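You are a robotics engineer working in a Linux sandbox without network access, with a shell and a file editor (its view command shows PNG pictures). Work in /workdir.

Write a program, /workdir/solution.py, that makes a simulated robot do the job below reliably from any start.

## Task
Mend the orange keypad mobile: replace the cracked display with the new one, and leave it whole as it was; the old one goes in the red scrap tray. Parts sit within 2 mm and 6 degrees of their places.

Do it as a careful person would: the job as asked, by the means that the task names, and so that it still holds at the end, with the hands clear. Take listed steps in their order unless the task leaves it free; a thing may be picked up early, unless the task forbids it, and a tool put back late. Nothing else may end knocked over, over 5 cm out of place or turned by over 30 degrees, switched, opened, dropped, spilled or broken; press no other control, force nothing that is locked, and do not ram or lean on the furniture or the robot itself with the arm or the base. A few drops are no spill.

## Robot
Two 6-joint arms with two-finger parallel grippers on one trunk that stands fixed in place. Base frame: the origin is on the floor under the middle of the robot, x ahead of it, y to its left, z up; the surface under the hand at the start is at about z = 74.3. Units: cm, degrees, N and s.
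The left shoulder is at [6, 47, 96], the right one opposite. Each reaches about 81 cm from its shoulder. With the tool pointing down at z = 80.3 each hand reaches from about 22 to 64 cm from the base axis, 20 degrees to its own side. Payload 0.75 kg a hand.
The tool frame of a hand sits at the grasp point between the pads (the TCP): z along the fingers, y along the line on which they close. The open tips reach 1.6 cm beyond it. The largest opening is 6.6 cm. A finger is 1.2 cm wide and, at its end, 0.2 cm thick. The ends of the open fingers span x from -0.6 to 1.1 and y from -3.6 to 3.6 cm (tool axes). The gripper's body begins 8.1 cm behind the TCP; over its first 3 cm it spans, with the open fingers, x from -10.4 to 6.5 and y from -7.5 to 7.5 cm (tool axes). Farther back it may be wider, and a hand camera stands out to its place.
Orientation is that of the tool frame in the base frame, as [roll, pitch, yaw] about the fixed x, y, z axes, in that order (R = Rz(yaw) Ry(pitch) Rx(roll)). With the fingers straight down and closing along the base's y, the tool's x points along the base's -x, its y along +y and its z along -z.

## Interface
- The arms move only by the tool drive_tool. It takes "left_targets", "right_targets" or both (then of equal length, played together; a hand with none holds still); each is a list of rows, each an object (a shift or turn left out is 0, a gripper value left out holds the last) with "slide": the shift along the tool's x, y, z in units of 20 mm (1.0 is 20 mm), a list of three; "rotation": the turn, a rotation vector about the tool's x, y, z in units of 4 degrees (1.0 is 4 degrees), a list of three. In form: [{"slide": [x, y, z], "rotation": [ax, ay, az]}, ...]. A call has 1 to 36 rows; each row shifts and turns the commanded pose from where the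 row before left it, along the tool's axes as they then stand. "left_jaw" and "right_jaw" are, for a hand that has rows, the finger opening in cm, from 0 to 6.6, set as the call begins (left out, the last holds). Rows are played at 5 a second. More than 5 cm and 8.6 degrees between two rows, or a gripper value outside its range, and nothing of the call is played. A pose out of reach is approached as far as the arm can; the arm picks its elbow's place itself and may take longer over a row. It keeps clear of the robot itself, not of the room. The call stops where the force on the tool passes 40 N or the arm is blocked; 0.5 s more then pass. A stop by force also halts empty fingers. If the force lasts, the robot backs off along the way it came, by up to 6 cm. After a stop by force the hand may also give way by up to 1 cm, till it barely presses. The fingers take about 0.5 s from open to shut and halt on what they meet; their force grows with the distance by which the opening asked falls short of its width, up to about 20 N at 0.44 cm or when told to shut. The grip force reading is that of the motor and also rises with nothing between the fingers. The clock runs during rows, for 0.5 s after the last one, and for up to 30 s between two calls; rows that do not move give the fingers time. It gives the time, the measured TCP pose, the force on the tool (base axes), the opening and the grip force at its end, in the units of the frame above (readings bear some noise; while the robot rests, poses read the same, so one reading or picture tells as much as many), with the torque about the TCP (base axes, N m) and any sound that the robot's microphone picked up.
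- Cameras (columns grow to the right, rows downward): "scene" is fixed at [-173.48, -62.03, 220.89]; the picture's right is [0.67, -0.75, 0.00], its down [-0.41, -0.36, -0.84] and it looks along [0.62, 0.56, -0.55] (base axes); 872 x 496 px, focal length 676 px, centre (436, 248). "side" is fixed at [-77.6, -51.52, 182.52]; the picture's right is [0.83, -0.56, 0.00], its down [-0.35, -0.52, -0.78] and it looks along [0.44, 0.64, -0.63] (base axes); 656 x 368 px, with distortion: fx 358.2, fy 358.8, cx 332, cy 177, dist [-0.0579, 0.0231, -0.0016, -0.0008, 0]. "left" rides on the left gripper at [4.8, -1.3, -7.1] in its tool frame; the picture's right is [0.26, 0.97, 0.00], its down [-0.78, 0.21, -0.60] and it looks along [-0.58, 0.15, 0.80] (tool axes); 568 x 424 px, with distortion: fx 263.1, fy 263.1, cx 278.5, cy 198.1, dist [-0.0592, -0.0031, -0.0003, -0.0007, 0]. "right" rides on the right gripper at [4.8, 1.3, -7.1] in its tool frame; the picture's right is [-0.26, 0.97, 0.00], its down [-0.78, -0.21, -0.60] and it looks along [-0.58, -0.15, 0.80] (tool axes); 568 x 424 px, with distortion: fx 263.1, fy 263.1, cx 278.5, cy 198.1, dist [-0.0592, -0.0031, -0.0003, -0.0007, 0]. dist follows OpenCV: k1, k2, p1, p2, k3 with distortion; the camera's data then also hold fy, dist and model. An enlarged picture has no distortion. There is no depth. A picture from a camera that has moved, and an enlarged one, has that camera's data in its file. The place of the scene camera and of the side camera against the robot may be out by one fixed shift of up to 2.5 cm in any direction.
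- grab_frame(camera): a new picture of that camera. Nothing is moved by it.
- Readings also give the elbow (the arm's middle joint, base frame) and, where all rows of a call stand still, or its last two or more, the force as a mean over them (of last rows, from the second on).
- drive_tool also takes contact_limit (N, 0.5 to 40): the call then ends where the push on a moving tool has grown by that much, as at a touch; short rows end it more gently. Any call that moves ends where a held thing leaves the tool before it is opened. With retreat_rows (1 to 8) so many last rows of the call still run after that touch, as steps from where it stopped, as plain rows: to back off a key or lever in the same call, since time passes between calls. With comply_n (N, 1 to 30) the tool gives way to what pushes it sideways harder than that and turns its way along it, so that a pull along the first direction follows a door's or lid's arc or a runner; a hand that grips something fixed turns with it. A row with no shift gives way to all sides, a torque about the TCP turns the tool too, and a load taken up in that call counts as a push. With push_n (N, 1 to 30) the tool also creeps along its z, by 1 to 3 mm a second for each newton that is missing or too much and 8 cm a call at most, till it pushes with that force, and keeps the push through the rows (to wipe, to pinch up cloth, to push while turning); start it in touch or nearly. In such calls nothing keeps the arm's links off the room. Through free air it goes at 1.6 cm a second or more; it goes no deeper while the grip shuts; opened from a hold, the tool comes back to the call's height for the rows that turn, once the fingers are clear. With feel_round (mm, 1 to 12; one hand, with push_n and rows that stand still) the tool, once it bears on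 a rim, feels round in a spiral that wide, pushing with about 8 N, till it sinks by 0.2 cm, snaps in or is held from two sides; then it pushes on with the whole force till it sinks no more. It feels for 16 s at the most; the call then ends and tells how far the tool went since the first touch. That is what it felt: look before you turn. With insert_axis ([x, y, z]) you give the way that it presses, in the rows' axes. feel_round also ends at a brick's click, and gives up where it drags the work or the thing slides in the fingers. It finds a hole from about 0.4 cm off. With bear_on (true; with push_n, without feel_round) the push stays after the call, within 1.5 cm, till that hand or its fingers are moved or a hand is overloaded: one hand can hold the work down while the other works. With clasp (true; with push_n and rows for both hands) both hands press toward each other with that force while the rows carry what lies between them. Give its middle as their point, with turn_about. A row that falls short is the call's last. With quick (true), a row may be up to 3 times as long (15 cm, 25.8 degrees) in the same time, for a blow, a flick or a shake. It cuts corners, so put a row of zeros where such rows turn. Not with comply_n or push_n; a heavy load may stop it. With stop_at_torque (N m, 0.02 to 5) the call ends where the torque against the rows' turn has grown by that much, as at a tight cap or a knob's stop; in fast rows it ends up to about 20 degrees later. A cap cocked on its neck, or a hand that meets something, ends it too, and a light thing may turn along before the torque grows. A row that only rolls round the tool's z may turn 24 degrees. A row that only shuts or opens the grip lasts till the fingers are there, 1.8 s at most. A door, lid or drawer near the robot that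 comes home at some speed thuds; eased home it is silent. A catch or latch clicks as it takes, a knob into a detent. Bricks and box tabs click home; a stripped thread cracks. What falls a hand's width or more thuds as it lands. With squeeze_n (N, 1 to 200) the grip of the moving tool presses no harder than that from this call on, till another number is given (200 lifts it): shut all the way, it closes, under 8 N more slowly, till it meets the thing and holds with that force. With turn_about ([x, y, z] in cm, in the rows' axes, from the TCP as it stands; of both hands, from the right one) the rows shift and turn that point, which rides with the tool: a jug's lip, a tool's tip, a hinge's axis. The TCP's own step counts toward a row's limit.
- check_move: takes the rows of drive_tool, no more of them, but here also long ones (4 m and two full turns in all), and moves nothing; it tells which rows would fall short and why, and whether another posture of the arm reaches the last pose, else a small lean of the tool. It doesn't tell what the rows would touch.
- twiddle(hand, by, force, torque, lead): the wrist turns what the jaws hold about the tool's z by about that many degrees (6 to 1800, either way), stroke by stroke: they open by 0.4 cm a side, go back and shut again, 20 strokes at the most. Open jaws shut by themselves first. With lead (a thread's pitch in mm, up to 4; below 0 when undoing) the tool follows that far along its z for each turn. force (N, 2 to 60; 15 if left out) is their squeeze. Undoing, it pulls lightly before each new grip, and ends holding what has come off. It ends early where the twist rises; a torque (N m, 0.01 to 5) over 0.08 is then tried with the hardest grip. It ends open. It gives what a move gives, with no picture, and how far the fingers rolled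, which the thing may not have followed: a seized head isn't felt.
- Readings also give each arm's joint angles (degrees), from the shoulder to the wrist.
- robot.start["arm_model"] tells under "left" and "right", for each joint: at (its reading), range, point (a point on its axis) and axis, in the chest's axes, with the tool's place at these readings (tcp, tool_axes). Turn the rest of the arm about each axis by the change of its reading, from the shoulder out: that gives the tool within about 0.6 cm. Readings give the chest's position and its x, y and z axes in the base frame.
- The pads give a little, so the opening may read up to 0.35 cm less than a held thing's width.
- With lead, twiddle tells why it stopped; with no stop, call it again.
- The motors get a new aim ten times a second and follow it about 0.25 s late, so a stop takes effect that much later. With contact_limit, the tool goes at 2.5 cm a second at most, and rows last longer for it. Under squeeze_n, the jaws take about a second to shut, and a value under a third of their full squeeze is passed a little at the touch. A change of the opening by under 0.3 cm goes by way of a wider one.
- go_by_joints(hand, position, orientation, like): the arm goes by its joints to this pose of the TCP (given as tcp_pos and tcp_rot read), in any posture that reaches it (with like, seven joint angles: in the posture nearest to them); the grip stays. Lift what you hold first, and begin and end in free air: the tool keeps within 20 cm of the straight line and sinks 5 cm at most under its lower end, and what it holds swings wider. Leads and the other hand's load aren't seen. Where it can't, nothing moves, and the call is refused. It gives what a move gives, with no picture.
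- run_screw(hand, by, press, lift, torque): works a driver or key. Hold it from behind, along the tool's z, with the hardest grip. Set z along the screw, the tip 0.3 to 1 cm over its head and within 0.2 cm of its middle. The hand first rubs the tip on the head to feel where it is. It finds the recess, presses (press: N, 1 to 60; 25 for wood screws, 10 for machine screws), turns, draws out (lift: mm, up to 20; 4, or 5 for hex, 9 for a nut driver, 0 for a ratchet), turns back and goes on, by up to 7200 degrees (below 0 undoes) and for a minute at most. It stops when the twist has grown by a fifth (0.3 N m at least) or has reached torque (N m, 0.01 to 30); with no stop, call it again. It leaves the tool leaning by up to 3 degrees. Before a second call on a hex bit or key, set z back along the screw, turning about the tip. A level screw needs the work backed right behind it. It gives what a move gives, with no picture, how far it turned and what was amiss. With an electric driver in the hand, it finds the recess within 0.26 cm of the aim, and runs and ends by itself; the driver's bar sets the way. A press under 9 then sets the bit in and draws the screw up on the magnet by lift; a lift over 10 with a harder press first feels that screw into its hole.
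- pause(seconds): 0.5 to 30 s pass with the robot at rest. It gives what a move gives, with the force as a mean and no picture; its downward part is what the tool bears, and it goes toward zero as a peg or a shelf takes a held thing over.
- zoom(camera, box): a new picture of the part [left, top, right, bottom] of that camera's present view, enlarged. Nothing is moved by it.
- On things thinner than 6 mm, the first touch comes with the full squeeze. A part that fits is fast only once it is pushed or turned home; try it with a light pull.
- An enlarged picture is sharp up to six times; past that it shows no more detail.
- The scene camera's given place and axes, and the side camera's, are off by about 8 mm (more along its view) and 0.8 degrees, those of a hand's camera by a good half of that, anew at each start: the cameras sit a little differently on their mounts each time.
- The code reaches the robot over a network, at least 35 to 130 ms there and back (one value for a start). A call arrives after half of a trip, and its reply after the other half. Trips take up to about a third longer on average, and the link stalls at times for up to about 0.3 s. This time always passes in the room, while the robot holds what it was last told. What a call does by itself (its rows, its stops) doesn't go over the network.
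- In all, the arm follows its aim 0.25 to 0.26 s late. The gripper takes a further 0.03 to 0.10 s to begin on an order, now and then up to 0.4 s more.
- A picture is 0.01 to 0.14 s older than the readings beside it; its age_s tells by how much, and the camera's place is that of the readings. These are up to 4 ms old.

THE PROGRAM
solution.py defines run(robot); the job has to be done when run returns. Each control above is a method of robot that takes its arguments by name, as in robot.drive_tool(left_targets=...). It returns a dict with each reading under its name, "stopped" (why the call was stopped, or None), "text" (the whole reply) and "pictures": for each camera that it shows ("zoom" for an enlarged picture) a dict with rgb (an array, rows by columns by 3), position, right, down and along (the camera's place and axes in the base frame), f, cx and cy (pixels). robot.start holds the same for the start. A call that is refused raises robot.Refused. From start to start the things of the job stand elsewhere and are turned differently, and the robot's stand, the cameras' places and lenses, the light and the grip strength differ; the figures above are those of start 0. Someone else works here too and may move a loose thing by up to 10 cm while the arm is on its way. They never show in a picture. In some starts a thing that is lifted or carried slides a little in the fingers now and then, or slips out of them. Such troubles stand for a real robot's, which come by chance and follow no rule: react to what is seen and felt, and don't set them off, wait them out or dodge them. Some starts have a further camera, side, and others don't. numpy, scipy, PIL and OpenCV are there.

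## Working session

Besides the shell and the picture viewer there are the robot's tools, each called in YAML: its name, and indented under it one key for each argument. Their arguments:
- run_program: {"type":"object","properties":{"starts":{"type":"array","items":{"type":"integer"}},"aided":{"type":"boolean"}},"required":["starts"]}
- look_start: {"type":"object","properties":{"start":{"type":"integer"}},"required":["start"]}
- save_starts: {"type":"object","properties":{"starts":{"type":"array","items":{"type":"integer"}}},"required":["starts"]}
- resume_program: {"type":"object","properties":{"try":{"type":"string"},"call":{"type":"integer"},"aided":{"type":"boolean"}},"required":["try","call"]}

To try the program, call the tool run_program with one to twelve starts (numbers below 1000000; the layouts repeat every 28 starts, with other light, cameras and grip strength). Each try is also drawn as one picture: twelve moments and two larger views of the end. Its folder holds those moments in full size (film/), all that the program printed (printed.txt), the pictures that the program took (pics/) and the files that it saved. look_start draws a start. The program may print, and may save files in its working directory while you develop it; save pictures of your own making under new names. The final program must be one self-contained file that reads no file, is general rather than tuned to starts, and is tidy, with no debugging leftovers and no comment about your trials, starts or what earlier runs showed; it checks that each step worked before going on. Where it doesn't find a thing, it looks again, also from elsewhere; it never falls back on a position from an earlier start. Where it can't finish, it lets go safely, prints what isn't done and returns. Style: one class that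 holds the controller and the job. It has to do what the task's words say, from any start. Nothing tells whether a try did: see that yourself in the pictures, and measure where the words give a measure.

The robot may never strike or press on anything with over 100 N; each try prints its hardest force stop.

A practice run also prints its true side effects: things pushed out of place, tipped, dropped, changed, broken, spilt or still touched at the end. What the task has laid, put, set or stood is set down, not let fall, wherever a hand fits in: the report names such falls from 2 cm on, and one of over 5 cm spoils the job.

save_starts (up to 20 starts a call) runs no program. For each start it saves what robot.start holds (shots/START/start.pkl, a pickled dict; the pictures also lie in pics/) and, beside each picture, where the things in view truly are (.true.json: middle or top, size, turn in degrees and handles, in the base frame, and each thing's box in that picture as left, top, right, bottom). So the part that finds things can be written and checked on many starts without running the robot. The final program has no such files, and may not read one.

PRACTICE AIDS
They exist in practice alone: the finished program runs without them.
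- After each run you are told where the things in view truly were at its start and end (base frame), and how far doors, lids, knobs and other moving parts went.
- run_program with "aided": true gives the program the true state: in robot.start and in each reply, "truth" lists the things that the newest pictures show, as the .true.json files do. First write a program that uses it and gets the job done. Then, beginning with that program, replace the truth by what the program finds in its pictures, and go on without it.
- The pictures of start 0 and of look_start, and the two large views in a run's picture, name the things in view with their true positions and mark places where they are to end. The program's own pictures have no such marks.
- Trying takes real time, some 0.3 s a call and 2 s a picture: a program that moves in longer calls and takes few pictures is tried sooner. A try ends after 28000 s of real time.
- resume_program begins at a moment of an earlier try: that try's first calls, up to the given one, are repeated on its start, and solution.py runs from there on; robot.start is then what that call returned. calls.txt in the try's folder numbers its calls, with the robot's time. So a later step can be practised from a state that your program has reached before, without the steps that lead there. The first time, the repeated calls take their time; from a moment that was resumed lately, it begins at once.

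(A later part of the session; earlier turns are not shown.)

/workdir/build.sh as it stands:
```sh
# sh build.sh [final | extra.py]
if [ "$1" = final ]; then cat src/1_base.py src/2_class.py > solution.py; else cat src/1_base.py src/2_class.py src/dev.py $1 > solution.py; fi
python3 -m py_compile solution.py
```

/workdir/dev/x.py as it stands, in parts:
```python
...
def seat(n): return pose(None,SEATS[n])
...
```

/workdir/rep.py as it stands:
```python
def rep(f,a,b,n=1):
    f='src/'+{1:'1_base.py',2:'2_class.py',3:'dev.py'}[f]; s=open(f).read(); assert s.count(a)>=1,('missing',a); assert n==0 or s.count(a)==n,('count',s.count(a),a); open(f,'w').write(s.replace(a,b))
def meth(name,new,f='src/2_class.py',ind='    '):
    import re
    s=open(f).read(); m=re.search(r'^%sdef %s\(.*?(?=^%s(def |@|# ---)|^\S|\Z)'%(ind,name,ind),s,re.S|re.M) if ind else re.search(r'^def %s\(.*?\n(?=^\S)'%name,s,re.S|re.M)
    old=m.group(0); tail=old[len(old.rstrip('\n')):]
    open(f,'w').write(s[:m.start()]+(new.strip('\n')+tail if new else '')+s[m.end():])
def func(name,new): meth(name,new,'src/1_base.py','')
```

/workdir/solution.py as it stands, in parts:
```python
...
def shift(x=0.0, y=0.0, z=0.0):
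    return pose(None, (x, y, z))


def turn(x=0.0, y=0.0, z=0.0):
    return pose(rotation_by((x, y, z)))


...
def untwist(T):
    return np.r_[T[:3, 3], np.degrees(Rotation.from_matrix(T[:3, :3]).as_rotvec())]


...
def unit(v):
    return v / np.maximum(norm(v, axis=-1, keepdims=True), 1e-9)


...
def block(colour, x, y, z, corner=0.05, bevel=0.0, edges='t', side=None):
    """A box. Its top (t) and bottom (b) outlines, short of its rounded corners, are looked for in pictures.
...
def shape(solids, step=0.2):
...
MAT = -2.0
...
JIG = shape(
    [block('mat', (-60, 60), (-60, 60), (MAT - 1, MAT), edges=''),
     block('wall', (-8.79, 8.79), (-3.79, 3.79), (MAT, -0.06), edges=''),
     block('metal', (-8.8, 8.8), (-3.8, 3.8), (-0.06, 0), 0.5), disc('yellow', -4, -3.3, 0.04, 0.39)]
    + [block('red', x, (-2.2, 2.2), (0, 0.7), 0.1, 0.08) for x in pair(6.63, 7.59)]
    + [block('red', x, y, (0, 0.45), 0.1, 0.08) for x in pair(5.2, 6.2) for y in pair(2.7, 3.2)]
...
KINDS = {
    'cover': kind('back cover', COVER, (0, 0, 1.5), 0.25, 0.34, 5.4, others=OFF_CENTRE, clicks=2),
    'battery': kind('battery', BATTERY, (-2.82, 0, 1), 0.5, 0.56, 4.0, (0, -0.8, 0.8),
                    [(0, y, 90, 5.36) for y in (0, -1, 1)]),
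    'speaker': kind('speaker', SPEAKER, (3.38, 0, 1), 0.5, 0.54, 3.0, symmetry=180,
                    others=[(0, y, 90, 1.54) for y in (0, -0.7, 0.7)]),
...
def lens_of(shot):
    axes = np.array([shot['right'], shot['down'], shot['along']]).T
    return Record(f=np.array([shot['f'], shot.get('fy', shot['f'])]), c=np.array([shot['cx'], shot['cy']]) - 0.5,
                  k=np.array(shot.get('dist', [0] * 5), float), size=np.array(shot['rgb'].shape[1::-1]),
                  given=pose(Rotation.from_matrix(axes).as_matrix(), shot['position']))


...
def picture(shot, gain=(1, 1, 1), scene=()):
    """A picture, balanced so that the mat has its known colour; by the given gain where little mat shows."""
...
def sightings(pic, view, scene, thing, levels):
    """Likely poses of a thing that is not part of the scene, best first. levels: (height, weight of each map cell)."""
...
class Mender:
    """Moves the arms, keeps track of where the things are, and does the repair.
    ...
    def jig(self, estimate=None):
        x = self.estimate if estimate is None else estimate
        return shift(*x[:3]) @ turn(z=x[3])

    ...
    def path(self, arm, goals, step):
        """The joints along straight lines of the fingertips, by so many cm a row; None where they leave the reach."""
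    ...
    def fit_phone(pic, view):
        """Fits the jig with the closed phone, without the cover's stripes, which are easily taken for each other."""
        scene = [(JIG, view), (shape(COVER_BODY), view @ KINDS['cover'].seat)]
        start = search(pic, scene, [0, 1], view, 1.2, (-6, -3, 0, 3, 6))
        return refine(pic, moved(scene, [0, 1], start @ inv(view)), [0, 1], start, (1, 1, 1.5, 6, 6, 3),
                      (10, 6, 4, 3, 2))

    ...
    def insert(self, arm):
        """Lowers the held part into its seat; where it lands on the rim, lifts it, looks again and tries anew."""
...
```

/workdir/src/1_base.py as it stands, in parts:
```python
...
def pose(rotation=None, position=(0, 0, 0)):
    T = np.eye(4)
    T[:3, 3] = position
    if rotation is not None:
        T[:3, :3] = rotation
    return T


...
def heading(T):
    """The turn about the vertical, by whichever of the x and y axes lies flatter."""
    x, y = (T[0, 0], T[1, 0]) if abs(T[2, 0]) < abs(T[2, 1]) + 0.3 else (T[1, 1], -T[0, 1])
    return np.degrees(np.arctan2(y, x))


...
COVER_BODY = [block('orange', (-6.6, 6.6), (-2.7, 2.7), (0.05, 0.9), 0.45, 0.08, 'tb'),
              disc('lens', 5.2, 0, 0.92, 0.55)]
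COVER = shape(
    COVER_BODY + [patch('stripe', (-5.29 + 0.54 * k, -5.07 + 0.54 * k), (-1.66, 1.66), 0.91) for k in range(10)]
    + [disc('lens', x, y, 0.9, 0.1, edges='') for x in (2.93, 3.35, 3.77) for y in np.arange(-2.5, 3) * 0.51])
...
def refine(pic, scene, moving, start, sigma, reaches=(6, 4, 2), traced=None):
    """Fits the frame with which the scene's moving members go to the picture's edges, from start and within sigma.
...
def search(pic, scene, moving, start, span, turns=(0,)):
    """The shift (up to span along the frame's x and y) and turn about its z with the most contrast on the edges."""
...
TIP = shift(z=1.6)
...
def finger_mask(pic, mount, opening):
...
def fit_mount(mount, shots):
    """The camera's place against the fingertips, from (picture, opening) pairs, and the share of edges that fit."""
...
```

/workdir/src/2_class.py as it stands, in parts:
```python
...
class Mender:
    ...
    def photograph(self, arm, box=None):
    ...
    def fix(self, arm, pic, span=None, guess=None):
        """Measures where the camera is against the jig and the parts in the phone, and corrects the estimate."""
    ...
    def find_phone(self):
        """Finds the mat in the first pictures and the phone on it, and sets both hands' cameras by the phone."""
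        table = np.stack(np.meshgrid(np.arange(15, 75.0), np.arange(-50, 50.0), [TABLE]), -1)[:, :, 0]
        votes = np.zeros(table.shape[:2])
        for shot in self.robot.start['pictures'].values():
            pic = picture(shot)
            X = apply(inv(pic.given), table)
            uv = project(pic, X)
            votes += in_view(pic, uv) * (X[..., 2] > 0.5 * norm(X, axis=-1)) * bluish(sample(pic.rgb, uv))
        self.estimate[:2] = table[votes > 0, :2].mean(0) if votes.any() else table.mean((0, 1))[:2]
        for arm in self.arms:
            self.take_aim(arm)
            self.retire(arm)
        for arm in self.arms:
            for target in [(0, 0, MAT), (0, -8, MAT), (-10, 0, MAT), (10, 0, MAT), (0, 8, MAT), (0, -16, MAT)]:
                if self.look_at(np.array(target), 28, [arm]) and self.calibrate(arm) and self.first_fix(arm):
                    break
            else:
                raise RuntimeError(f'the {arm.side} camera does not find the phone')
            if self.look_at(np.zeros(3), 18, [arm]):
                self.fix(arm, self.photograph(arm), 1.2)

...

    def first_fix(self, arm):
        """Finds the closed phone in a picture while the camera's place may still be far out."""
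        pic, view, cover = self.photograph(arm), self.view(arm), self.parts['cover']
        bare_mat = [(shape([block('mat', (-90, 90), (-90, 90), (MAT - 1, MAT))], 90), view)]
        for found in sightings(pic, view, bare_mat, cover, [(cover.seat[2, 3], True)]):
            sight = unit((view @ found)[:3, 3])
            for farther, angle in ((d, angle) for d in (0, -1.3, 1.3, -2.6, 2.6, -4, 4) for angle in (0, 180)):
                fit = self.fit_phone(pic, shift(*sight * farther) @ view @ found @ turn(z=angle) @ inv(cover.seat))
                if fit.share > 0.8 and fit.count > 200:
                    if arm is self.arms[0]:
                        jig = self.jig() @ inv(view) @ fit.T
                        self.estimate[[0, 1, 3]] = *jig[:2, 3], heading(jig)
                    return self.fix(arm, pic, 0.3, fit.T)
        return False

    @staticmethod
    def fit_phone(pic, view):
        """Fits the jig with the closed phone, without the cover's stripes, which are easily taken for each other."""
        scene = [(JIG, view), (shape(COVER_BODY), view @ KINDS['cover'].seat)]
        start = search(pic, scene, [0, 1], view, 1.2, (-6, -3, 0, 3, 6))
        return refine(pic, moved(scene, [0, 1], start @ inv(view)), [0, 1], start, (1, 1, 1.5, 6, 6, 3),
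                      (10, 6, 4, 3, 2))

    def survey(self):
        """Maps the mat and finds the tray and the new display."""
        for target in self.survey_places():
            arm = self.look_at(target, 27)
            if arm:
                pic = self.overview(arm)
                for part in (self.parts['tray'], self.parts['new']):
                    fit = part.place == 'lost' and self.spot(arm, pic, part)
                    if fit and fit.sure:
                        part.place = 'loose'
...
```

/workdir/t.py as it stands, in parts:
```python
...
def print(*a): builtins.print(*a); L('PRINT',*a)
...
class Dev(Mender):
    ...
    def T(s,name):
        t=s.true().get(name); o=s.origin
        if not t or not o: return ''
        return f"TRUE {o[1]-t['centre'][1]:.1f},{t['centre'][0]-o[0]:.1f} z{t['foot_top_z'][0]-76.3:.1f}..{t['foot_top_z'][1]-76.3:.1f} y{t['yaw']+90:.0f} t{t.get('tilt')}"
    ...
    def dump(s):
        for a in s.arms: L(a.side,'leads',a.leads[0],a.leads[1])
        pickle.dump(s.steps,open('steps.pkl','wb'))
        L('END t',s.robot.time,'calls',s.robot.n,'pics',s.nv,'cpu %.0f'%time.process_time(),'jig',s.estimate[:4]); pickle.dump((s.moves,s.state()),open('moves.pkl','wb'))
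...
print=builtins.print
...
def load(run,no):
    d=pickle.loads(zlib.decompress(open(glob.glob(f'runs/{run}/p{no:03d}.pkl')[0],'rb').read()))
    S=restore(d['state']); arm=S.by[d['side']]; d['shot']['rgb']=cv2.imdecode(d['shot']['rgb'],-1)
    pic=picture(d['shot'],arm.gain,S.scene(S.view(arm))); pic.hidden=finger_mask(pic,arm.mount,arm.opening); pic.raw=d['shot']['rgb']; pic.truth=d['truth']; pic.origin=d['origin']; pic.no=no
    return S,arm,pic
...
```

View /workdir/runs/052_start324/film.png

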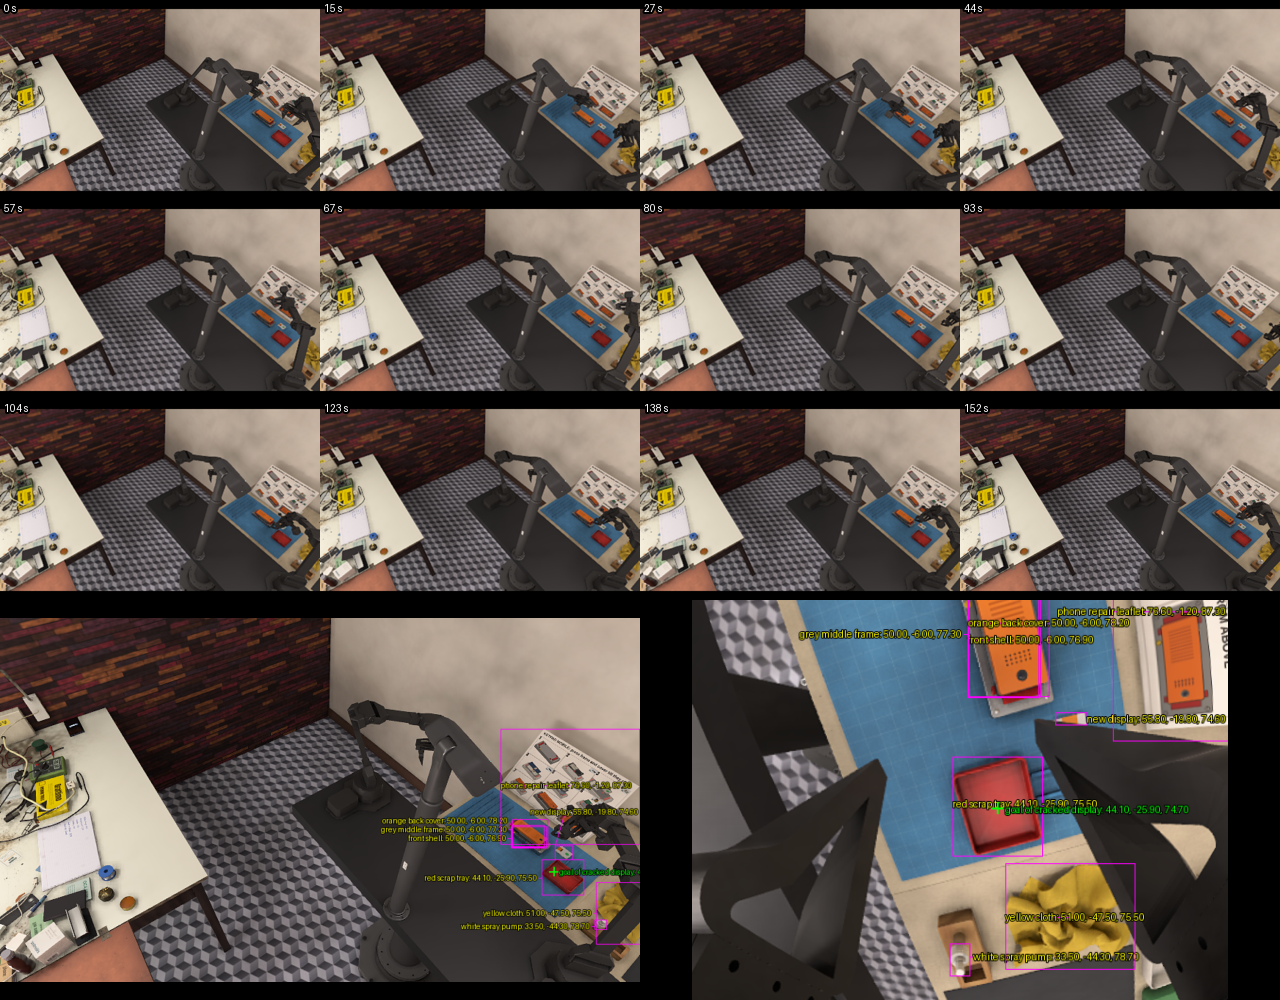

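```bash
cd /workdir; head -75 runs/052_start324/calls.txt | cut -c1-150 | awk '{printf "%s | ", $0} END{print ""}'; ls runs/052_start324/pics | grep png | tr '\n' ' '; cat src/dev.py; cat off.sh
```

```text
1 0.8 s go_by_joints | 2 3.4 s drive_tool | 3 4.1 s go_by_joints | 4 6.7 s drive_tool | 5 7.4 s go_by_joints | 6 15.2 s drive_tool | 7 16.1 s drive_tool | 8 17.3 s drive_tool | 9 17.3 s zoom | 10 19.5 s drive_tool | 11 19.5 s zoom | 12 19.6 s grab_frame | 13 21.6 s go_by_joints | 14 23.5 s drive_tool | 15 24.7 s drive_tool | 16 24.7 s zoom | 17 26.1 s drive_tool | 18 26.1 s zoom | 19 26.2 s grab_frame | 20 27.5 s go_by_joints | 21 32.6 s drive_tool | 22 32.7 s grab_frame | 23 37.4 s drive_tool | 24 38.2 s go_by_joints | 25 42.4 s drive_tool | 26 43.5 s drive_tool | 27 43.5 s zoom | 28 45.3 s drive_tool | 29 45.4 s zoom | 30 45.5 s grab_frame | 31 46.6 s go_by_joints | 32 49.2 s drive_tool | 33 49.2 s grab_frame | 34 51.5 s go_by_joints | 35 56.8 s drive_tool | 36 56.9 s grab_frame | 37 57.9 s zoom | 38 59.9 s zoom | 39 61.9 s zoom | 40 64.6 s go_by_joints | 41 66.9 s drive_tool | 42 67.0 s grab_frame | 43 68.5 s zoom | 44 70.6 s zoom | 45 72.7 s zoom | 46 75.1 s go_by_joints | 47 80.5 s drive_tool | 48 80.5 s grab_frame | 49 82.0 s zoom | 50 85.0 s go_by_joints | 51 87.2 s drive_tool | 52 87.2 s grab_frame | 53 87.8 s zoom | 54 88.5 s zoom | 55 90.6 s zoom | 56 92.7 s zoom | 57 95.5 s go_by_joints | 58 98.2 s drive_tool | 59 98.3 s grab_frame | 60 99.3 s zoom | 61 100.0 s zoom | 62 103.1 s drive_tool | 63 104.3 s drive_tool | 64 105.0 s go_by_joints | 65 106.3 s drive_tool | 66 107.4 s drive_tool | 67 108.2 s go_by_joints | 68 109.5 s drive_tool | 69 110.6 s drive_tool | 70 111.4 s go_by_joints | 71 112.6 s drive_tool | 72 113.4 s drive_tool | 73 114.1 s go_by_joints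 | 74 115.4 s drive_tool | 75 116.5 s drive_tool | 
000_left.png 000_right.png 000_scene.png 000_side.png 011_zoom.png 013_zoom.png 014_left.png 019_zoom.png 021_zoom.png 022_left.png 027_left.png 034_zoom.png 036_zoom.png 037_right.png 041_right.png 045_right.png 046_zoom.png 047_zoom.png 048_zoom.png 053_right.png 054_zoom.png 055_zoom.png 056_zoom.png 061_right.png 062_zoom.png 066_right.png 067_zoom.png 068_zoom.png 069_zoom.png 070_zoom.png 075_right.png 076_zoom.png 077_zoom.png 

# ================= development wrapper
import pickle,time,builtins,traceback
np.set_printoptions(precision=2,suppress=True,linewidth=220)
def L(*a):
    with open('log.txt','a') as f: builtins.print(*a,file=f)
def print(*a): builtins.print(*a); L('PRINT',*a)
WORDS=(('cover','back cover'),('frame','middle frame'),('board','main board'),('battery','battery'),('speaker','speaker'),('camera','camera module'),('old','cracked'),('new','new display'),('shell','front shell'),('tray','scrap tray'))
class Spy:
    def __init__(s,r): s.r=r; s.start=r.start; s.Refused=r.Refused; s.n=0; s.last=r.start; s.time=0; s.truth=r.start.get('truth'); s.shot=None
    def __getattr__(s,name):
        f=getattr(s.r,name)
        def call(**k):
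            s.n+=1; r=f(**k); s.time=r.get('time',s.time)
            if name in ('grab_frame','zoom'): s.shot=list(r['pictures'].values())[0]; s.truth=r.get('truth')
            else: s.last=r
            extra=[l[:250] for l in r['text'].split('\n') if l.startswith(('heard','stopped','row')) ]
            if r.get('stopped') or extra: L('  !',s.time,r.get('stopped'),extra)
            return r
        return call
def overlay(pic,scene,moving,text):
    im=np.clip(pic.rgb,0,255).astype(np.uint8).copy()
    for c in cv2.findContours(pic.hidden,cv2.RETR_LIST,cv2.CHAIN_APPROX_SIMPLE)[0]: cv2.polylines(im,[c],True,(120,120,0))
    e=visible_edges(pic,scene,moving)
    if len(e.X):
        r,found,_=edge_offsets(pic,e,2)
        for uv,g in zip(e.uv,found&(abs(r)<1)): cv2.circle(im,tuple(int(v) for v in uv.round()),1,(0,255,0) if g else (255,0,255),-1)
    cv2.putText(im,text,(3,14),0,.5,(255,255,0)); return im
class Dev(Mender):
    def __init__(s,robot):
        s.nv=0; s.moves=[]; s.origin=None; super().__init__(Spy(robot))
        t=s.true().get('shell'); s.origin=t and t['centre']
    def true(s):
        tr=s.robot.truth; out={}
        for t in (tr.get('things',[]) if isinstance(tr,dict) else tr or []):
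            for key,word in WORDS:
                if 'centre' in t and word in t['name']: out[key]=t
        return out
    def T(s,name):
        t=s.true().get(name); o=s.origin
        if not t or not o: return ''
        return f"TRUE {o[1]-t['centre'][1]:.1f},{t['centre'][0]-o[0]:.1f} z{t['foot_top_z'][0]-76.3:.1f}..{t['foot_top_z'][1]-76.3:.1f} y{t['yaw']+90:.0f} t{t.get('tilt')}"
    def state(s): return dict(estimate=s.estimate,covariance=s.covariance,arms=[{k:(v.name if k=='held' and v else v) for k,v in vars(a).items()} for a in s.arms],active=s.active and s.active.side,
        parts={n:dict(T=p.T,place=p.place,**({'grip':{**vars(p.grip),'arm':p.grip.arm.side}} if hasattr(p,'grip') else {})) for n,p in s.parts.items()},ribs=s.ribs.astype('f2'),clutter=s.clutter.astype('f2'),mat_seen=s.mat_seen,off_mat=s.off_mat,clicks=s.clicks)
    def photograph(s,arm,box=None):
        pic=super().photograph(arm,box); s.nv+=1; pic.no=s.nv; shot=dict(s.robot.shot); shot['rgb']=cv2.imencode('.png',shot['rgb'])[1]
        import zlib; open(f'p{s.nv:03d}.pkl','wb').write(zlib.compress(pickle.dumps(dict(shot=shot,side=arm.side,state=s.state(),truth=s.true(),origin=s.origin)),1))
        return pic
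    def save(s,pic,scene,moving,tag): cv2.imwrite(f'v{pic.no:03d}{tag}.jpg',overlay(pic,scene,moving,f'{pic.no} {tag}')[:,:,::-1])
    def fix(s,arm,pic,span=None,guess=None):
        before=s.tip(arm); ok=super().fix(arm,pic,span,guess); sc=s.scene(s.view(arm)); mv=[0]+[i+1 for i,p in enumerate(s.known()) if p.place=='seat']
        e=visible_edges(pic,sc,mv); n=0
        if len(e.X): r,f,_=edge_offsets(pic,e,2); n=int((f&(abs(r)<1)).sum())
        L(f'   p{pic.no} fix',arm.side[0],'ok' if ok else 'FAILED',f'{n}/{len(e.X)} jump',gap(before,s.tip(arm)),'tip',s.tip(arm)[:3,3]); s.save(pic,sc,mv,'fix'); return ok
    def measure(s,arm,pic,part,*a,**k):
        f=super().measure(arm,pic,part,*a,**k)
        return f if s.quiet else s.show(arm,pic,part,f)
    quiet=0
    def all_fits(s,arm,pic,part,guess):
        s.quiet+=1
        try: fits=super().all_fits(arm,pic,part,guess)
        finally: s.quiet-=1
        s.show(arm,pic,part,fits[0]); return fits
    def study(s,part,before):
        L('  study',part.name); s.quiet+=1; t=time.process_time()
        try: super().study(part,before)
        finally: s.quiet-=1
        L('  studied',apply(part.T,part.middle),'up',part.T[:3,2],'t%.0f'%slope(part.T),s.T(part.name),'cpu %.0f'%(time.process_time()-t))
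    def show(s,arm,pic,part,f):
        sc=s.scene(s.view(arm),but=part)
        L(f'   p{pic.no} see {part.name}','ok' if f.good else 'BAD',f'sh{f.share:.2f} n{f.count} col{f.colours:.2f}',untwist(f.pose),'d',untwist(inv(part.T)@f.pose),s.T(part.name)); s.save(pic,sc+[(as_lit(part.shape,f.pose) if slope(f.pose)>TUMBLED else part.shape,s.view(arm)@f.pose)],[len(sc)],part.name); return f
    def calibrate(s,arm):
        m=arm.mount; ok=super().calibrate(arm); L('mount',arm.side,ok,arm.mount[:3,3]-m[:3,3]); return ok
    def glide(s,arm,goals,step=1.5,opening=None):
        q0=arm.q; super().glide(arm,goals,step,opening); e=gap(goals[-1],s.tip(arm))
        s.moves.append((arm.side,step,bool(arm.held),q0,s.joints(arm,goals[-1]),arm.q,inverse(arm,arm.aim),e))
    def play(s,arm,commands,opening=None):
        q0=arm.q; super().play(arm,commands,opening)
        if len(commands)==1: s.steps.append((arm.side,commands[0]-q0-sag(q0),arm.q-q0))
        if s.verbose and arm.held: L('      ->',untwist(inv(arm.held.seat)@arm.held.T),'did',arm.q-q0,'F',s.robot.last[arm.side+'_force'][2])
    steps=[]
    verbose=False
    def insert(s,arm):
        L('  insert',s.robot.time); s.verbose=True
        try: return super().insert(arm)
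        finally: s.verbose=False
    def pick(s,part,grip,leeway):
        L(f'== pick {part.name} from {part.place} t={s.robot.time} call {s.robot.n} cpu {time.process_time():.0f}',grip.arm.side,'at',grip.T[:3,3],'dir %.0f lean %.0f cost %.1f'%(heading(grip.T),np.degrees(np.arcsin(grip.T[2,0])),grip.cost))
        ok=super().pick(part,grip,leeway); a=grip.arm
        if ok: L('  held w',a.opening,'grasp off',untwist(grip.T@a.grasp),'clicks',s.clicks)
        return ok
    def relax(s,arm,opening=None,rows=3):
        super().relax(arm,opening,rows)
        if opening==0: L('  shut w',arm.opening,'tip',s.tip(arm)[:3,3])
    def settle(s,arm,goal,*a,**k):
        n=s.robot.n; m=super().settle(arm,goal,*a,**k); L('     settle',s.robot.n-n,gap(goal,s.tip(arm))); return m
    def carry(s,arm,goal): L('  carry to',untwist(goal)); super().carry(arm,goal)
    def let_go(s,arm,place): L('  let go',untwist(arm.held.T),'F',s.robot.last[arm.side+'_force']); super().let_go(arm,place)
    def bear_down(s,arm,d): super().bear_down(arm,d); L('  bear',d,'tip',s.tip(arm)[:3,3],'F',s.robot.last[arm.side+'_force'],'clicks',s.clicks)
    def check_seat(s,part,t): L('  check',part.name,s.robot.time); super().check_seat(part,t); L('  checked',part.place)
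    def take_aim(s,arm):
        t,T=s.robot.time,s.tip(arm); super().take_aim(arm); L('  aim %.1f s'%(s.robot.time-t),gap(T,s.tip(arm)))
    def dump(s):
        for a in s.arms: L(a.side,'leads',a.leads[0],a.leads[1])
        pickle.dump(s.steps,open('steps.pkl','wb'))
        L('END t',s.robot.time,'calls',s.robot.n,'pics',s.nv,'cpu %.0f'%time.process_time(),'jig',s.estimate[:4]); pickle.dump((s.moves,s.state()),open('moves.pkl','wb'))
def run(robot):
    S=Dev(robot)
    try: S.work()
    except Exception: print(traceback.format_exc())
    finally: S.dump()
cat src/1_base.py src/2_class.py src/dev.py src/off.py > t.py; cat >> t.py; python3 t.py
```

```bash
cd /workdir && python3 - <<'E'
import cv2,numpy as np,json
d='runs/052_start324/pics/'
t=[]
for n in ['014_left','022_left','027_left','037_right','041_right','045_right']:
    im=cv2.imread(d+n+'.png'); cv2.putText(im,n,(4,18),0,.6,(0,255,255),2); t.append(im)
    j=json.load(open(d+n+'.json')); print(n,j.get('position'),j.get('along'))
cv2.imwrite('/tmp/a.png',np.vstack([np.hstack(t[:3]),np.hstack(t[3:])]))
print(j)
E
```

```text
014_left [45.31, -1.22, 102.46] [-0.1013, -0.1602, -0.9819]
022_left [36.4, -2.06, 101.9] [-0.1021, -0.1528, -0.983]
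027_left [40.64, 2.25, 89.43] [0.6456, -0.4302, -0.6311]
037_right [53.95, -7.21, 102.5] [-0.1473, -0.0926, -0.9848]
041_right [52.92, -17.89, 89.33] [-0.0923, -0.3001, -0.9494]
045_right [54.78, -11.74, 91.39] [0.8209, 0.5507, -0.1507]
{'position': [54.78, -11.74, 91.39], 'right': [-0.5617, 0.8264, -0.04], 'down': [0.1026, 0.1175, 0.9878], 'along': [0.8209, 0.5507, -0.1507], 'f': 263.1, 'cx': 278.5, 'cy': 198.1, 'fy': 263.1, 'dist': [-0.0592, -0.0031, -0.0003, -0.0007, 0], 'model': 'radial', 'age_s': 0.073}
```

View /tmp/a.png

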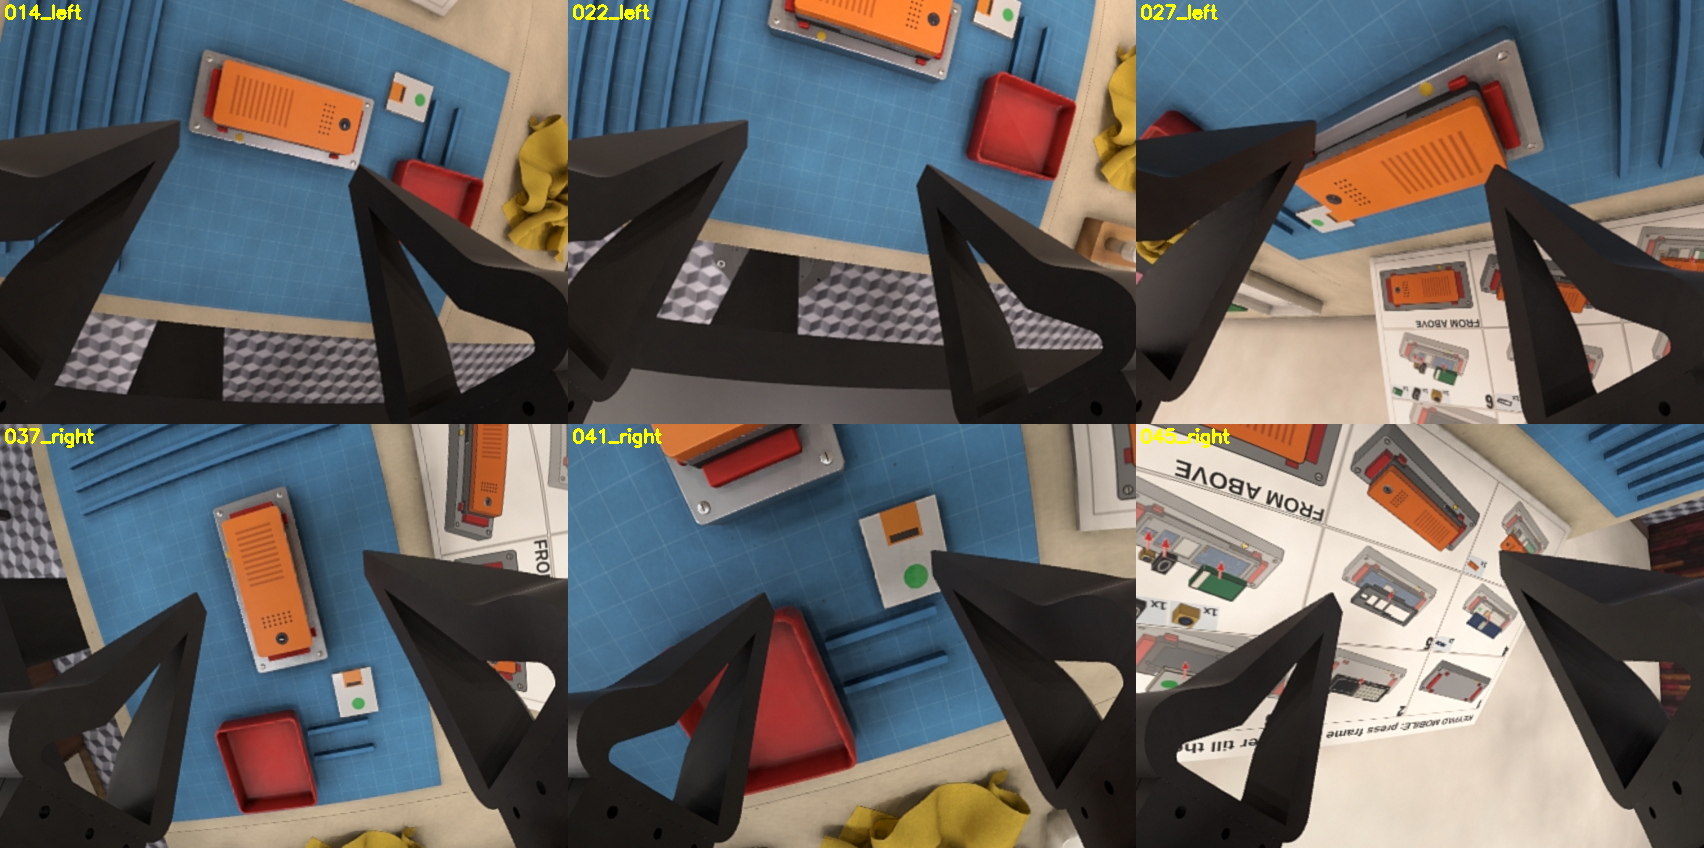

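```bash
cd /workdir && cat > ff.py <<'E'
import sys,json,time
sys.path.insert(0,'.')
from solution import *
np.set_printoptions(precision=2,suppress=True,linewidth=200)
def shot(p):
    j=json.load(open(p+'.json')); j['rgb']=cv2.imread(p+'.png')[:,:,::-1].copy(); return j
if __name__=='__main__':
  cover=Record(**vars(KINDS['cover']),name='cover')
  for n in ['014_left','022_left','037_right']:
    s=shot('runs/052_start324/pics/'+n); jig=shift(45,-3,76.3)@turn(z=-90)
    view=inv(lens_of(s).given)@jig
    pic=picture(s,scene=[(JIG,view)])
    bare=[(shape([block('mat', (-90, 90), (-90, 90), (MAT - 1, MAT))], 90), view)]
    print(n)
    for found in sightings(pic, view, bare, cover, [(cover.seat[2, 3], True)])[:1]:
        print(' found',untwist(jig@found))
        sight = unit((view @ found)[:3, 3])
        for farther, angle in ((d, angle) for d in (0, -1.3, 1.3, -2.6, 2.6, -4, 4) for angle in (0, 180)):
            fit = Mender.fit_phone(pic, shift(*sight * farther) @ view @ found @ turn(z=angle) @ inv(cover.seat))
            print('  ',farther,angle,'%.2f'%fit.share,fit.count,untwist(pic.given@fit.T))
E
python3 ff.py
```

```text
014_left
 found [ 50.75  -4.5   77.8    0.     0.   -90.  ]
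   0 0 0.80 382 [ 50.86  -4.41  76.34   3.77   0.88 -89.47]
   0 180 0.73 341 [50.86 -4.42 76.36  0.88 -3.96 90.47]
   -1.3 0 0.80 381 [ 50.86  -4.41  76.34   3.74   0.89 -89.46]
   -1.3 180 0.73 341 [50.86 -4.42 76.37  0.88 -3.97 90.47]
   1.3 0 0.80 382 [ 50.86  -4.41  76.34   3.75   0.87 -89.47]
   1.3 180 0.73 341 [50.86 -4.42 76.36  0.87 -3.95 90.47]
   -2.6 0 0.80 382 [ 50.86  -4.41  76.35   3.78   0.89 -89.46]
   -2.6 180 0.73 341 [50.86 -4.42 76.37  0.89 -3.98 90.47]
   2.6 0 0.61 304 [ 50.94  -4.81  75.11   1.73   0.12 -89.82]
   2.6 180 0.60 279 [51.07 -5.28 74.61  1.21 -5.17 90.69]
   -4 0 0.28 132 [ 49.66  -4.99  79.74  -0.28  -1.05 -90.77]
   -4 180 0.73 341 [50.86 -4.42 76.37  0.89 -3.99 90.48]
   4 0 0.42 215 [ 52.64  -5.84  72.42  11.23 -11.12 -89.52]
   4 180 0.38 196 [52.66 -5.82 72.47 -1.66  0.87 90.08]
022_left
 found [50.75 -5.   77.8   0.    0.   90.  ]
   0 0 0.99 265 [51.09 -4.43 76.62  1.08 -1.14 89.76]
   0 180 0.99 309 [ 51.1   -4.46  76.59   1.24   1.43 -90.13]
   -1.3 0 0.99 265 [51.09 -4.43 76.62  1.11 -1.13 89.76]
   -1.3 180 0.99 308 [ 51.09  -4.46  76.6    1.28   1.44 -90.11]
   1.3 0 0.99 265 [51.09 -4.44 76.61  1.09 -1.11 89.75]
   1.3 180 0.99 308 [ 51.1   -4.47  76.57   1.18   1.42 -90.15]
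   -2.6 0 0.99 265 [51.08 -4.43 76.63  1.09 -1.17 89.77]
   -2.6 180 0.99 308 [ 51.08  -4.46  76.61   1.33   1.44 -90.1 ]
   2.6 0 0.93 255 [51.29 -4.63 76.09  1.61  0.25 89.49]
   2.6 180 0.99 308 [ 51.11  -4.47  76.56   1.12   1.41 -90.17]
   -4 0 0.99 265 [51.08 -4.43 76.64  1.09 -1.17 89.77]
   -4 180 0.99 308 [ 51.08  -4.45  76.62   1.3    1.42 -90.12]
   4 0 0.93 255 [51.37 -4.71 75.87  1.82  0.77 89.39]
   4 180 0.99 308 [ 51.12  -4.48  76.53   1.02   1.41 -90.2 ]
037_right
 found [ 50.25  -5.75  77.8    0.     0.   -90.  ]
   0 0 1.00 488 [ 50.19  -5.81  76.06   0.89   1.84 -89.22]
   0 180 0.90 451 [50.19 -5.81 76.06  1.89 -0.87 90.78]
   -1.3 0 1.00 488 [ 50.19  -5.81  76.06   0.9    1.84 -89.22]
   -1.3 180 0.91 452 [50.19 -5.81 76.06  1.87 -0.86 90.79]
   1.3 0 1.00 488 [ 50.19  -5.81  76.06   0.89   1.84 -89.22]
   1.3 180 0.91 452 [50.19 -5.81 76.06  1.89 -0.87 90.78]
   -2.6 0 0.46 226 [ 50.86  -6.61  78.43  -0.25   0.02 -88.72]
   -2.6 180 0.91 452 [50.19 -5.81 76.06  1.89 -0.87 90.78]
   2.6 0 0.67 325 [ 50.23  -6.19  74.42   1.96  -1.09 -89.05]
   2.6 180 0.64 318 [50.23 -6.19 74.41 -1.02 -1.96 90.94]
   -4 0 0.39 190 [ 51.42  -7.25  80.39  -0.74  -1.75 -88.29]
   -4 180 0.38 189 [51.35 -4.86 80.32  3.78 -4.49 89.72]
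   4 0 0.52 254 [ 48.77  -4.08  70.95   3.09   5.64 -89.4 ]
   4 180 0.42 226 [ 48.77  -3.83  70.22   1.07 -10.54  89.82]
```

```bash
cd /workdir && cat > ff2.py <<'E'
from ff import *
import glob,os,pickle
from multiprocessing import Pool
cover=Record(**vars(KINDS['cover']),name='cover')
def firsts():
    out=[];seen=set()
    for d in sorted(glob.glob('runs/0[3-9]*_start*'))[::-1]:
        s=d.split('start')[1]
        if s in seen or not os.path.exists(d+'/pics'): continue
        ps=sorted(glob.glob(d+'/pics/*.png'),key=lambda p:int(os.path.basename(p).split('_')[0]))
        ps=[p for p in ps if not os.path.basename(p).startswith('000')][:14]
        got=[p[:-4] for i,p in enumerate(ps) if i>=2 and 'zoom' not in p and 'zoom' in ps[i-1] and 'zoom' in ps[i-2] and json.load(open(p[:-4]+'.json'))['position'][2]>96]
        r=[p for p in got if p.endswith('right')][:1]
        got=[p for p in got if p.endswith('left') and (not r or p<r[0])]+r
        if got: seen.add(s); out+=got
    return out
def one(p):
    s=shot(p); jig=shift(45,0,76.3)@turn(z=-90)
    view=inv(lens_of(s).given)@jig
    pic=picture(s,scene=[(JIG,view)])
    bare=[(shape([block('mat', (-90, 90), (-90, 90), (MAT - 1, MAT))], 90), view)]
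    res=[]
    for found in sightings(pic, view, bare, cover, [(cover.seat[2, 3], True)])[:1]:
        sight = unit((view @ found)[:3, 3])
        for farther in (0, -1.3, 1.3, -2.6, 2.6, -4, 4):
            a=Mender.fit_phone(pic, shift(*sight * farther) @ view @ found @ inv(cover.seat))
            b=Mender.fit_phone(pic,a.T@turn(z=180))
            res.append([(f.share,f.count,heading(pic.given@f.T)) for f in (a,b)])
            if max(a.share,b.share)>0.8: break
    return p,res
if __name__=='__main__':
    ps=firsts(); print(len(ps))
    with Pool(2) as P: R=P.map(one,ps)
    pickle.dump(R,open('/tmp/ff2.pkl','wb'))
    M=[]
    for p,res in R:
        if not res: print(p,'none'); continue
        good,bad=sorted(res[-1],key=lambda r:abs(r[2]+90))
        sc=lambda r:r[1]*(2-1/max(r[0],.01))
        M.append((good[0],good[1]-bad[1],sc(good)-sc(bad),len(res),res[-1][0] is bad))
        if good[0]<0.86 or good[1]-bad[1]<20 or res[-1][0] is bad: print(p[5:],len(res),np.array(res[-1]).ravel())
    print(np.percentile(np.array(M,float),[0,2,10,50,90,100],axis=0))
E
time OMP_NUM_THREADS=1 python3 ff2.py
```

```text
189
052_start348005/pics/014_left 1 [  0.85 457.   -90.29   0.8  416.    89.76]
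052_start327/pics/026_right 1 [  0.86 417.   -90.97   0.78 387.    89.01]
052_start326/pics/013_left 1 [  0.82 401.   -88.4    0.79 378.    91.63]
052_start324/pics/014_left 7 [  0.43 216.   -90.     0.46 232.    89.38]
052_start324/pics/022_left 1 [  0.99 265.    89.76   0.99 308.   -90.13]
052_start26003/pics/026_right 1 [  0.81 411.   -90.97   0.77 387.    89.04]
051_start314/pics/040_right 1 [  0.81 319.   -91.44   0.75 281.    88.53]
051_start313/pics/037_right 1 [  0.84 347.   -87.73   0.78 311.    92.2 ]
050_start311/pics/036_right 7 [  0.18  68.    95.34   0.19  69.   -85.71]
050_start306/pics/026_right 1 [  0.81 415.   -90.12   0.78 361.    89.84]
050_start305/pics/013_left 7 [  0.54 254.   -92.9    0.71 340.    86.93]
050_start305/pics/021_left 1 [  0.86 377.   -93.1    0.79 333.    86.94]
050_start304/pics/026_right 1 [  0.85 407.   -90.87   0.68 314.    89.1 ]
049_start250/pics/029_right 1 [  0.81 415.   -90.01   0.84 342.    89.91]
049_start247/pics/013_left 1 [  0.85 411.   -91.89   0.77 383.    88.11]
049_start247/pics/036_right 7 [  0.24 103.   -86.3    0.21  94.    93.24]
049_start243/pics/026_right 7 [  0.43 166.   -90.01   0.51 256.    89.76]
049_start241/pics/035_right 1 [  0.84 421.   -90.66   0.78 380.    89.31]
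048_start236/pics/013_left 1 [  0.85 407.   -88.7    0.8  380.    91.34]
048_start230/pics/040_right 1 [  0.85 361.   -90.99   0.78 323.    88.98]
047_start227/pics/036_right 7 [  0.19  80.   -89.94   0.13  53.    86.85]
047_start225/pics/013_left 1 [  0.85 406.   -85.26   0.79 364.    94.73]
047_start222/pics/027_right 1 [  0.81 413.   -90.65   0.78 361.    89.26]
047_start220/pics/026_right 2 [  0.85 405.   -91.21   0.66 304.    89.  ]
047_start219/pics/036_right 7 [  0.24 100.   -84.95   0.2   87.    94.54]
047_start218/pics/014_left 1 [  0.81 388.   -89.56   0.77 354.    90.42]
046_start213/pics/040_right 1 [  0.8  325.   -91.09   0.74 289.    88.9 ]
046_start212/pics/036_right 1 [  0.82 393.   -88.41   0.75 351.    91.58]
046_start210/pics/013_left 1 [  0.81 384.   -86.55   0.73 336.    93.46]
046_start206/pics/013_left 1 [  0.91 401.   -89.47   0.8  393.    90.58]
045_start204/pics/040_right 1 [  0.82 346.   -89.7    0.77 311.    90.3 ]
044_start202/pics/040_right 7 [  0.74 300.   -91.29   0.67 260.    88.64]
042_start201/pics/037_right 1 [  0.51 221.   -84.78   0.82 330.    92.11]
042_start199/pics/036_right 7 [  0.19  71.   -87.21   0.19  72.    92.69]
042_start196/pics/020_left 7 [  0.63 278.   -90.83   0.61 257.    89.23]
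runs/041_start50/pics/013_left none
runs/041_start50/pics/021_left none
runs/041_start50/pics/029_left none
041_start46/pics/013_left 1 [  0.85 409.   -89.01   0.79 374.    91.02]
040_start47/pics/023_right 7 [  0.38 151.   -87.45   0.3  139.    89.85]
[[   0.19 -109.   -254.      1.      0.  ]
 [   0.24   -5.5     2.6     1.      0.  ]
 [   0.81   29.5    56.      1.      0.  ]
 [   0.98   38.     77.      1.      0.  ]
 [   1.     51.     86.5     2.      0.  ]
 [   1.    214.    427.      7.      1.  ]]
real	0m48.510s
user	1m28.525s
sys	0m4.740s
```

```bash
cd /workdir && python3 - <<'E'
from rep import *
meth('first_fix','''
    def first_fix(self, arm):
        """Finds the closed phone in a picture while the camera's place may still be far out."""
        pic, view = self.photograph(arm), self.view(arm)
        fit = self.spot_phone(pic, view)
        if fit is None:
            return False
        if arm is self.arms[0]:
            jig = self.jig() @ inv(view) @ fit.T
            self.estimate[[0, 1, 3]] = *jig[:2, 3], heading(jig)
        return abs(heading(inv(self.view(arm)) @ fit.T)) < 30 and self.fix(arm, pic, 0.3, fit.T)

    def spot_phone(self, pic, view):
        """The best fit of the jig with the closed phone; None unless it is good and shows which end is which."""
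        cover, best = self.parts['cover'], None
        bare_mat = [(shape([block('mat', (-90, 90), (-90, 90), (MAT - 1, MAT))], 90), view)]
        places = sightings(pic, view, bare_mat, cover, [(cover.seat[2, 3], True)])
        for found, farther, roll in product(places, (0, -1.3, 1.3, -2.6, 2.6, -4, 4), (0, -5, 5)):
            start = shift(*unit((view @ found)[:3, 3]) * farther) @ view @ found @ turn(x=roll) @ inv(cover.seat)
            fit = self.fit_phone(pic, start)
            if fit.share > 0.88 and fit.count > 200 and fit.lead > 15 and (best is None or fit.share > best.share):
                best = fit
            if best and best.share > 0.95:
                break
        return best
''')
meth('fit_phone','''
    def fit_phone(pic, view):
        """Fits the jig with the closed phone, without the cover's stripes, which are easily taken for each other.

        Its outline is the same both ways round. The lead is how many more edges fit this way than the other.
        """
        def scene(T):
            return [(JIG, T), (PLAIN_COVER, T @ KINDS['cover'].seat)]

        start = search(pic, scene(view), [0, 1], view, 1.2, (-6, -3, 0, 3, 6))
        rough = refine(pic, scene(start), [0, 1], start, (1, 1, 1.5, 6, 6, 3), (10, 6, 4, 3, 2)).T
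        other, fit = sorted((refine(pic, scene(T), [0, 1], T, (0.3, 0.3, 0.3, 2, 2, 1), (3, 2))
                             for T in (rough, rough @ turn(z=180))), key=lambda fit: fit.count)
        fit.lead = fit.count - other.count
        return fit
''')
rep(1,"""COVER = shape(
""","""PLAIN_COVER = shape(COVER_BODY)
COVER = shape(
""")
E
sh build.sh final; cat > ff3.py <<'E'
from ff2 import *
def one(p):
    s=shot(p); jig=shift(45,0,76.3)@turn(z=-90)
    view=inv(lens_of(s).given)@jig
    pic=picture(s,scene=[(JIG,view)])
    # the fingers' mask, from the nominal mount
    sg=1 if p.endswith('right') else -1
    mount=inv(TIP)@pose(Rotation.from_matrix(np.array([[-.26*sg,.97,0],[-.78,-.21*sg,-.6],[-.58,-.15*sg,.8]]).T).as_matrix(),(4.8,1.3*sg,-7.1))
    shots=[]
    d=os.path.dirname(p); ps=sorted(glob.glob(d+'/*.png'),key=lambda p:int(os.path.basename(p).split('_')[0])); i=ps.index(p+'.png')
    shots=[(picture(shot(q[:-4]),pic.gain),o) for q,o in zip(ps[i-2:i],(2.5,6.6))]
    mount,sh=fit_mount(mount,shots)
    pic.hidden=finger_mask(pic,mount,6.6)
    n=[]
    def fp(pic,v):
        f=Mender.fit_phone(pic,v); n.append((f.share,f.count,f.lead)); return f
    S=Record(parts={'cover':cover},fit_phone=fp); t=time.process_time()
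    f=Mender.spot_phone(S,pic,view)
    return p,(f and (f.share,f.count,f.lead,heading(pic.given@f.T),len(n),time.process_time()-t,sh)),n and max(n),sh
if __name__=='__main__':
    with Pool(2) as P: R=P.map(one,firsts())
    for p,r,m,sh in R:
        if not r or r[0]<0.93 or abs(r[3]+90)>10 or r[2]<25: print(p[5:],np.array(r or m),'%.2f'%sh)
    print(len(R),np.percentile(np.array([r[1] for r in R if r[1]],float),[0,2,10,50,90,100],axis=0))
E
time OMP_NUM_THREADS=1 python3 ff3.py
```

```text
052_start348005/pics/014_left [  0.86 446.    40.  ] 0.73
052_start327/pics/026_right [  0.86 418.    31.  ] 0.76
052_start324/pics/014_left [  0.8 379.   41. ] 0.92
052_start26003/pics/026_right [  0.86 416.    29.  ] 0.79
051_start314/pics/040_right [  0.87 307.    39.  ] 0.13
051_start313/pics/013_left [  0.92 424.    44.   -88.87  21.     2.5    0.8 ] 0.80
051_start313/pics/037_right [  0.84 311.    34.  ] 0.08
050_start311/pics/036_right [  0.3 103.    7. ] 0.04
050_start306/pics/026_right [  0.84 415.    54.  ] 0.72
050_start305/pics/013_left [  0.78 389.    43.  ] 0.84
050_start304/pics/026_right [  0.85 407.    41.  ] 0.71
050_start303/pics/036_right [  0.88 346.    36.   -85.96  42.     4.49   0.06] 0.06
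050_start301/pics/026_right [  0.89 435.    35.   -85.22  21.     2.7    0.71] 0.71
049_start249/pics/013_left [  0.9  441.    43.   -92.91  21.     2.66   0.62] 0.62
049_start247/pics/013_left [  0.85 411.    29.  ] 0.49
049_start247/pics/036_right [  0.23 101.     3.  ] 0.10
049_start245/pics/027_right [  0.91 446.    38.   -85.09  21.     2.53   0.8 ] 0.80
049_start243/pics/026_right [  0.86 418.    32.  ] 0.78
048_start236/pics/013_left [  0.86 444.    43.  ] 0.78
048_start230/pics/040_right [  0.86 312.    38.  ] 0.02
048_start229/pics/036_right [  0.85 329.    48.  ] 0.07
047_start227/pics/036_right [ 0.26 95.    2.  ] 0.00
047_start225/pics/013_left [  0.85 422.    41.  ] 0.54
047_start222/pics/027_right [  0.85 410.    49.  ] 0.58
047_start220/pics/026_right [  0.85 405.    41.  ] 0.46
047_start219/pics/036_right [ 0.23 99.   12.  ] 0.00
047_start218/pics/014_left [  0.83 419.    36.  ] 0.72
046_start213/pics/040_right [  0.85 306.    38.  ] 0.15
046_start210/pics/013_left [  0.83 372.    41.  ] 0.83
045_start204/pics/040_right [  0.82 340.    34.  ] 0.06
044_start202/pics/040_right [  0.8 279.   39. ] 0.15
042_start201/pics/037_right [  0.86 341.    36.  ] 0.08
042_start199/pics/036_right [  0.28 103.    12.  ] 0.00
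042_start196/pics/020_left [  0.98 246.    19.   -90.77   1.     0.25   0.54] 0.54
041_start50/pics/013_left [] 0.73
041_start50/pics/021_left [] 0.77
041_start50/pics/029_left [] 0.80
041_start50/pics/037_left [  1.   280.    17.   -89.88  10.     1.06   0.71] 0.71
040_start47/pics/023_right [  0.83 402.    26.  ] 0.77
189 [[  0.88 246.    17.   -94.38   1.     0.25   0.06]
 [  0.91 334.56  29.24 -93.72   1.     0.27   0.48]
 [  0.95 400.    34.   -92.85   1.     0.28   0.56]
 [  0.99 463.    38.   -90.01   1.     0.29   0.73]
 [  1.   497.4   43.   -87.67  10.     1.33   0.83]
 [  1.   503.    63.   -85.09  63.     7.08   0.98]]
real	1m52.732s
user	3m32.719s
sys	0m7.186s
```

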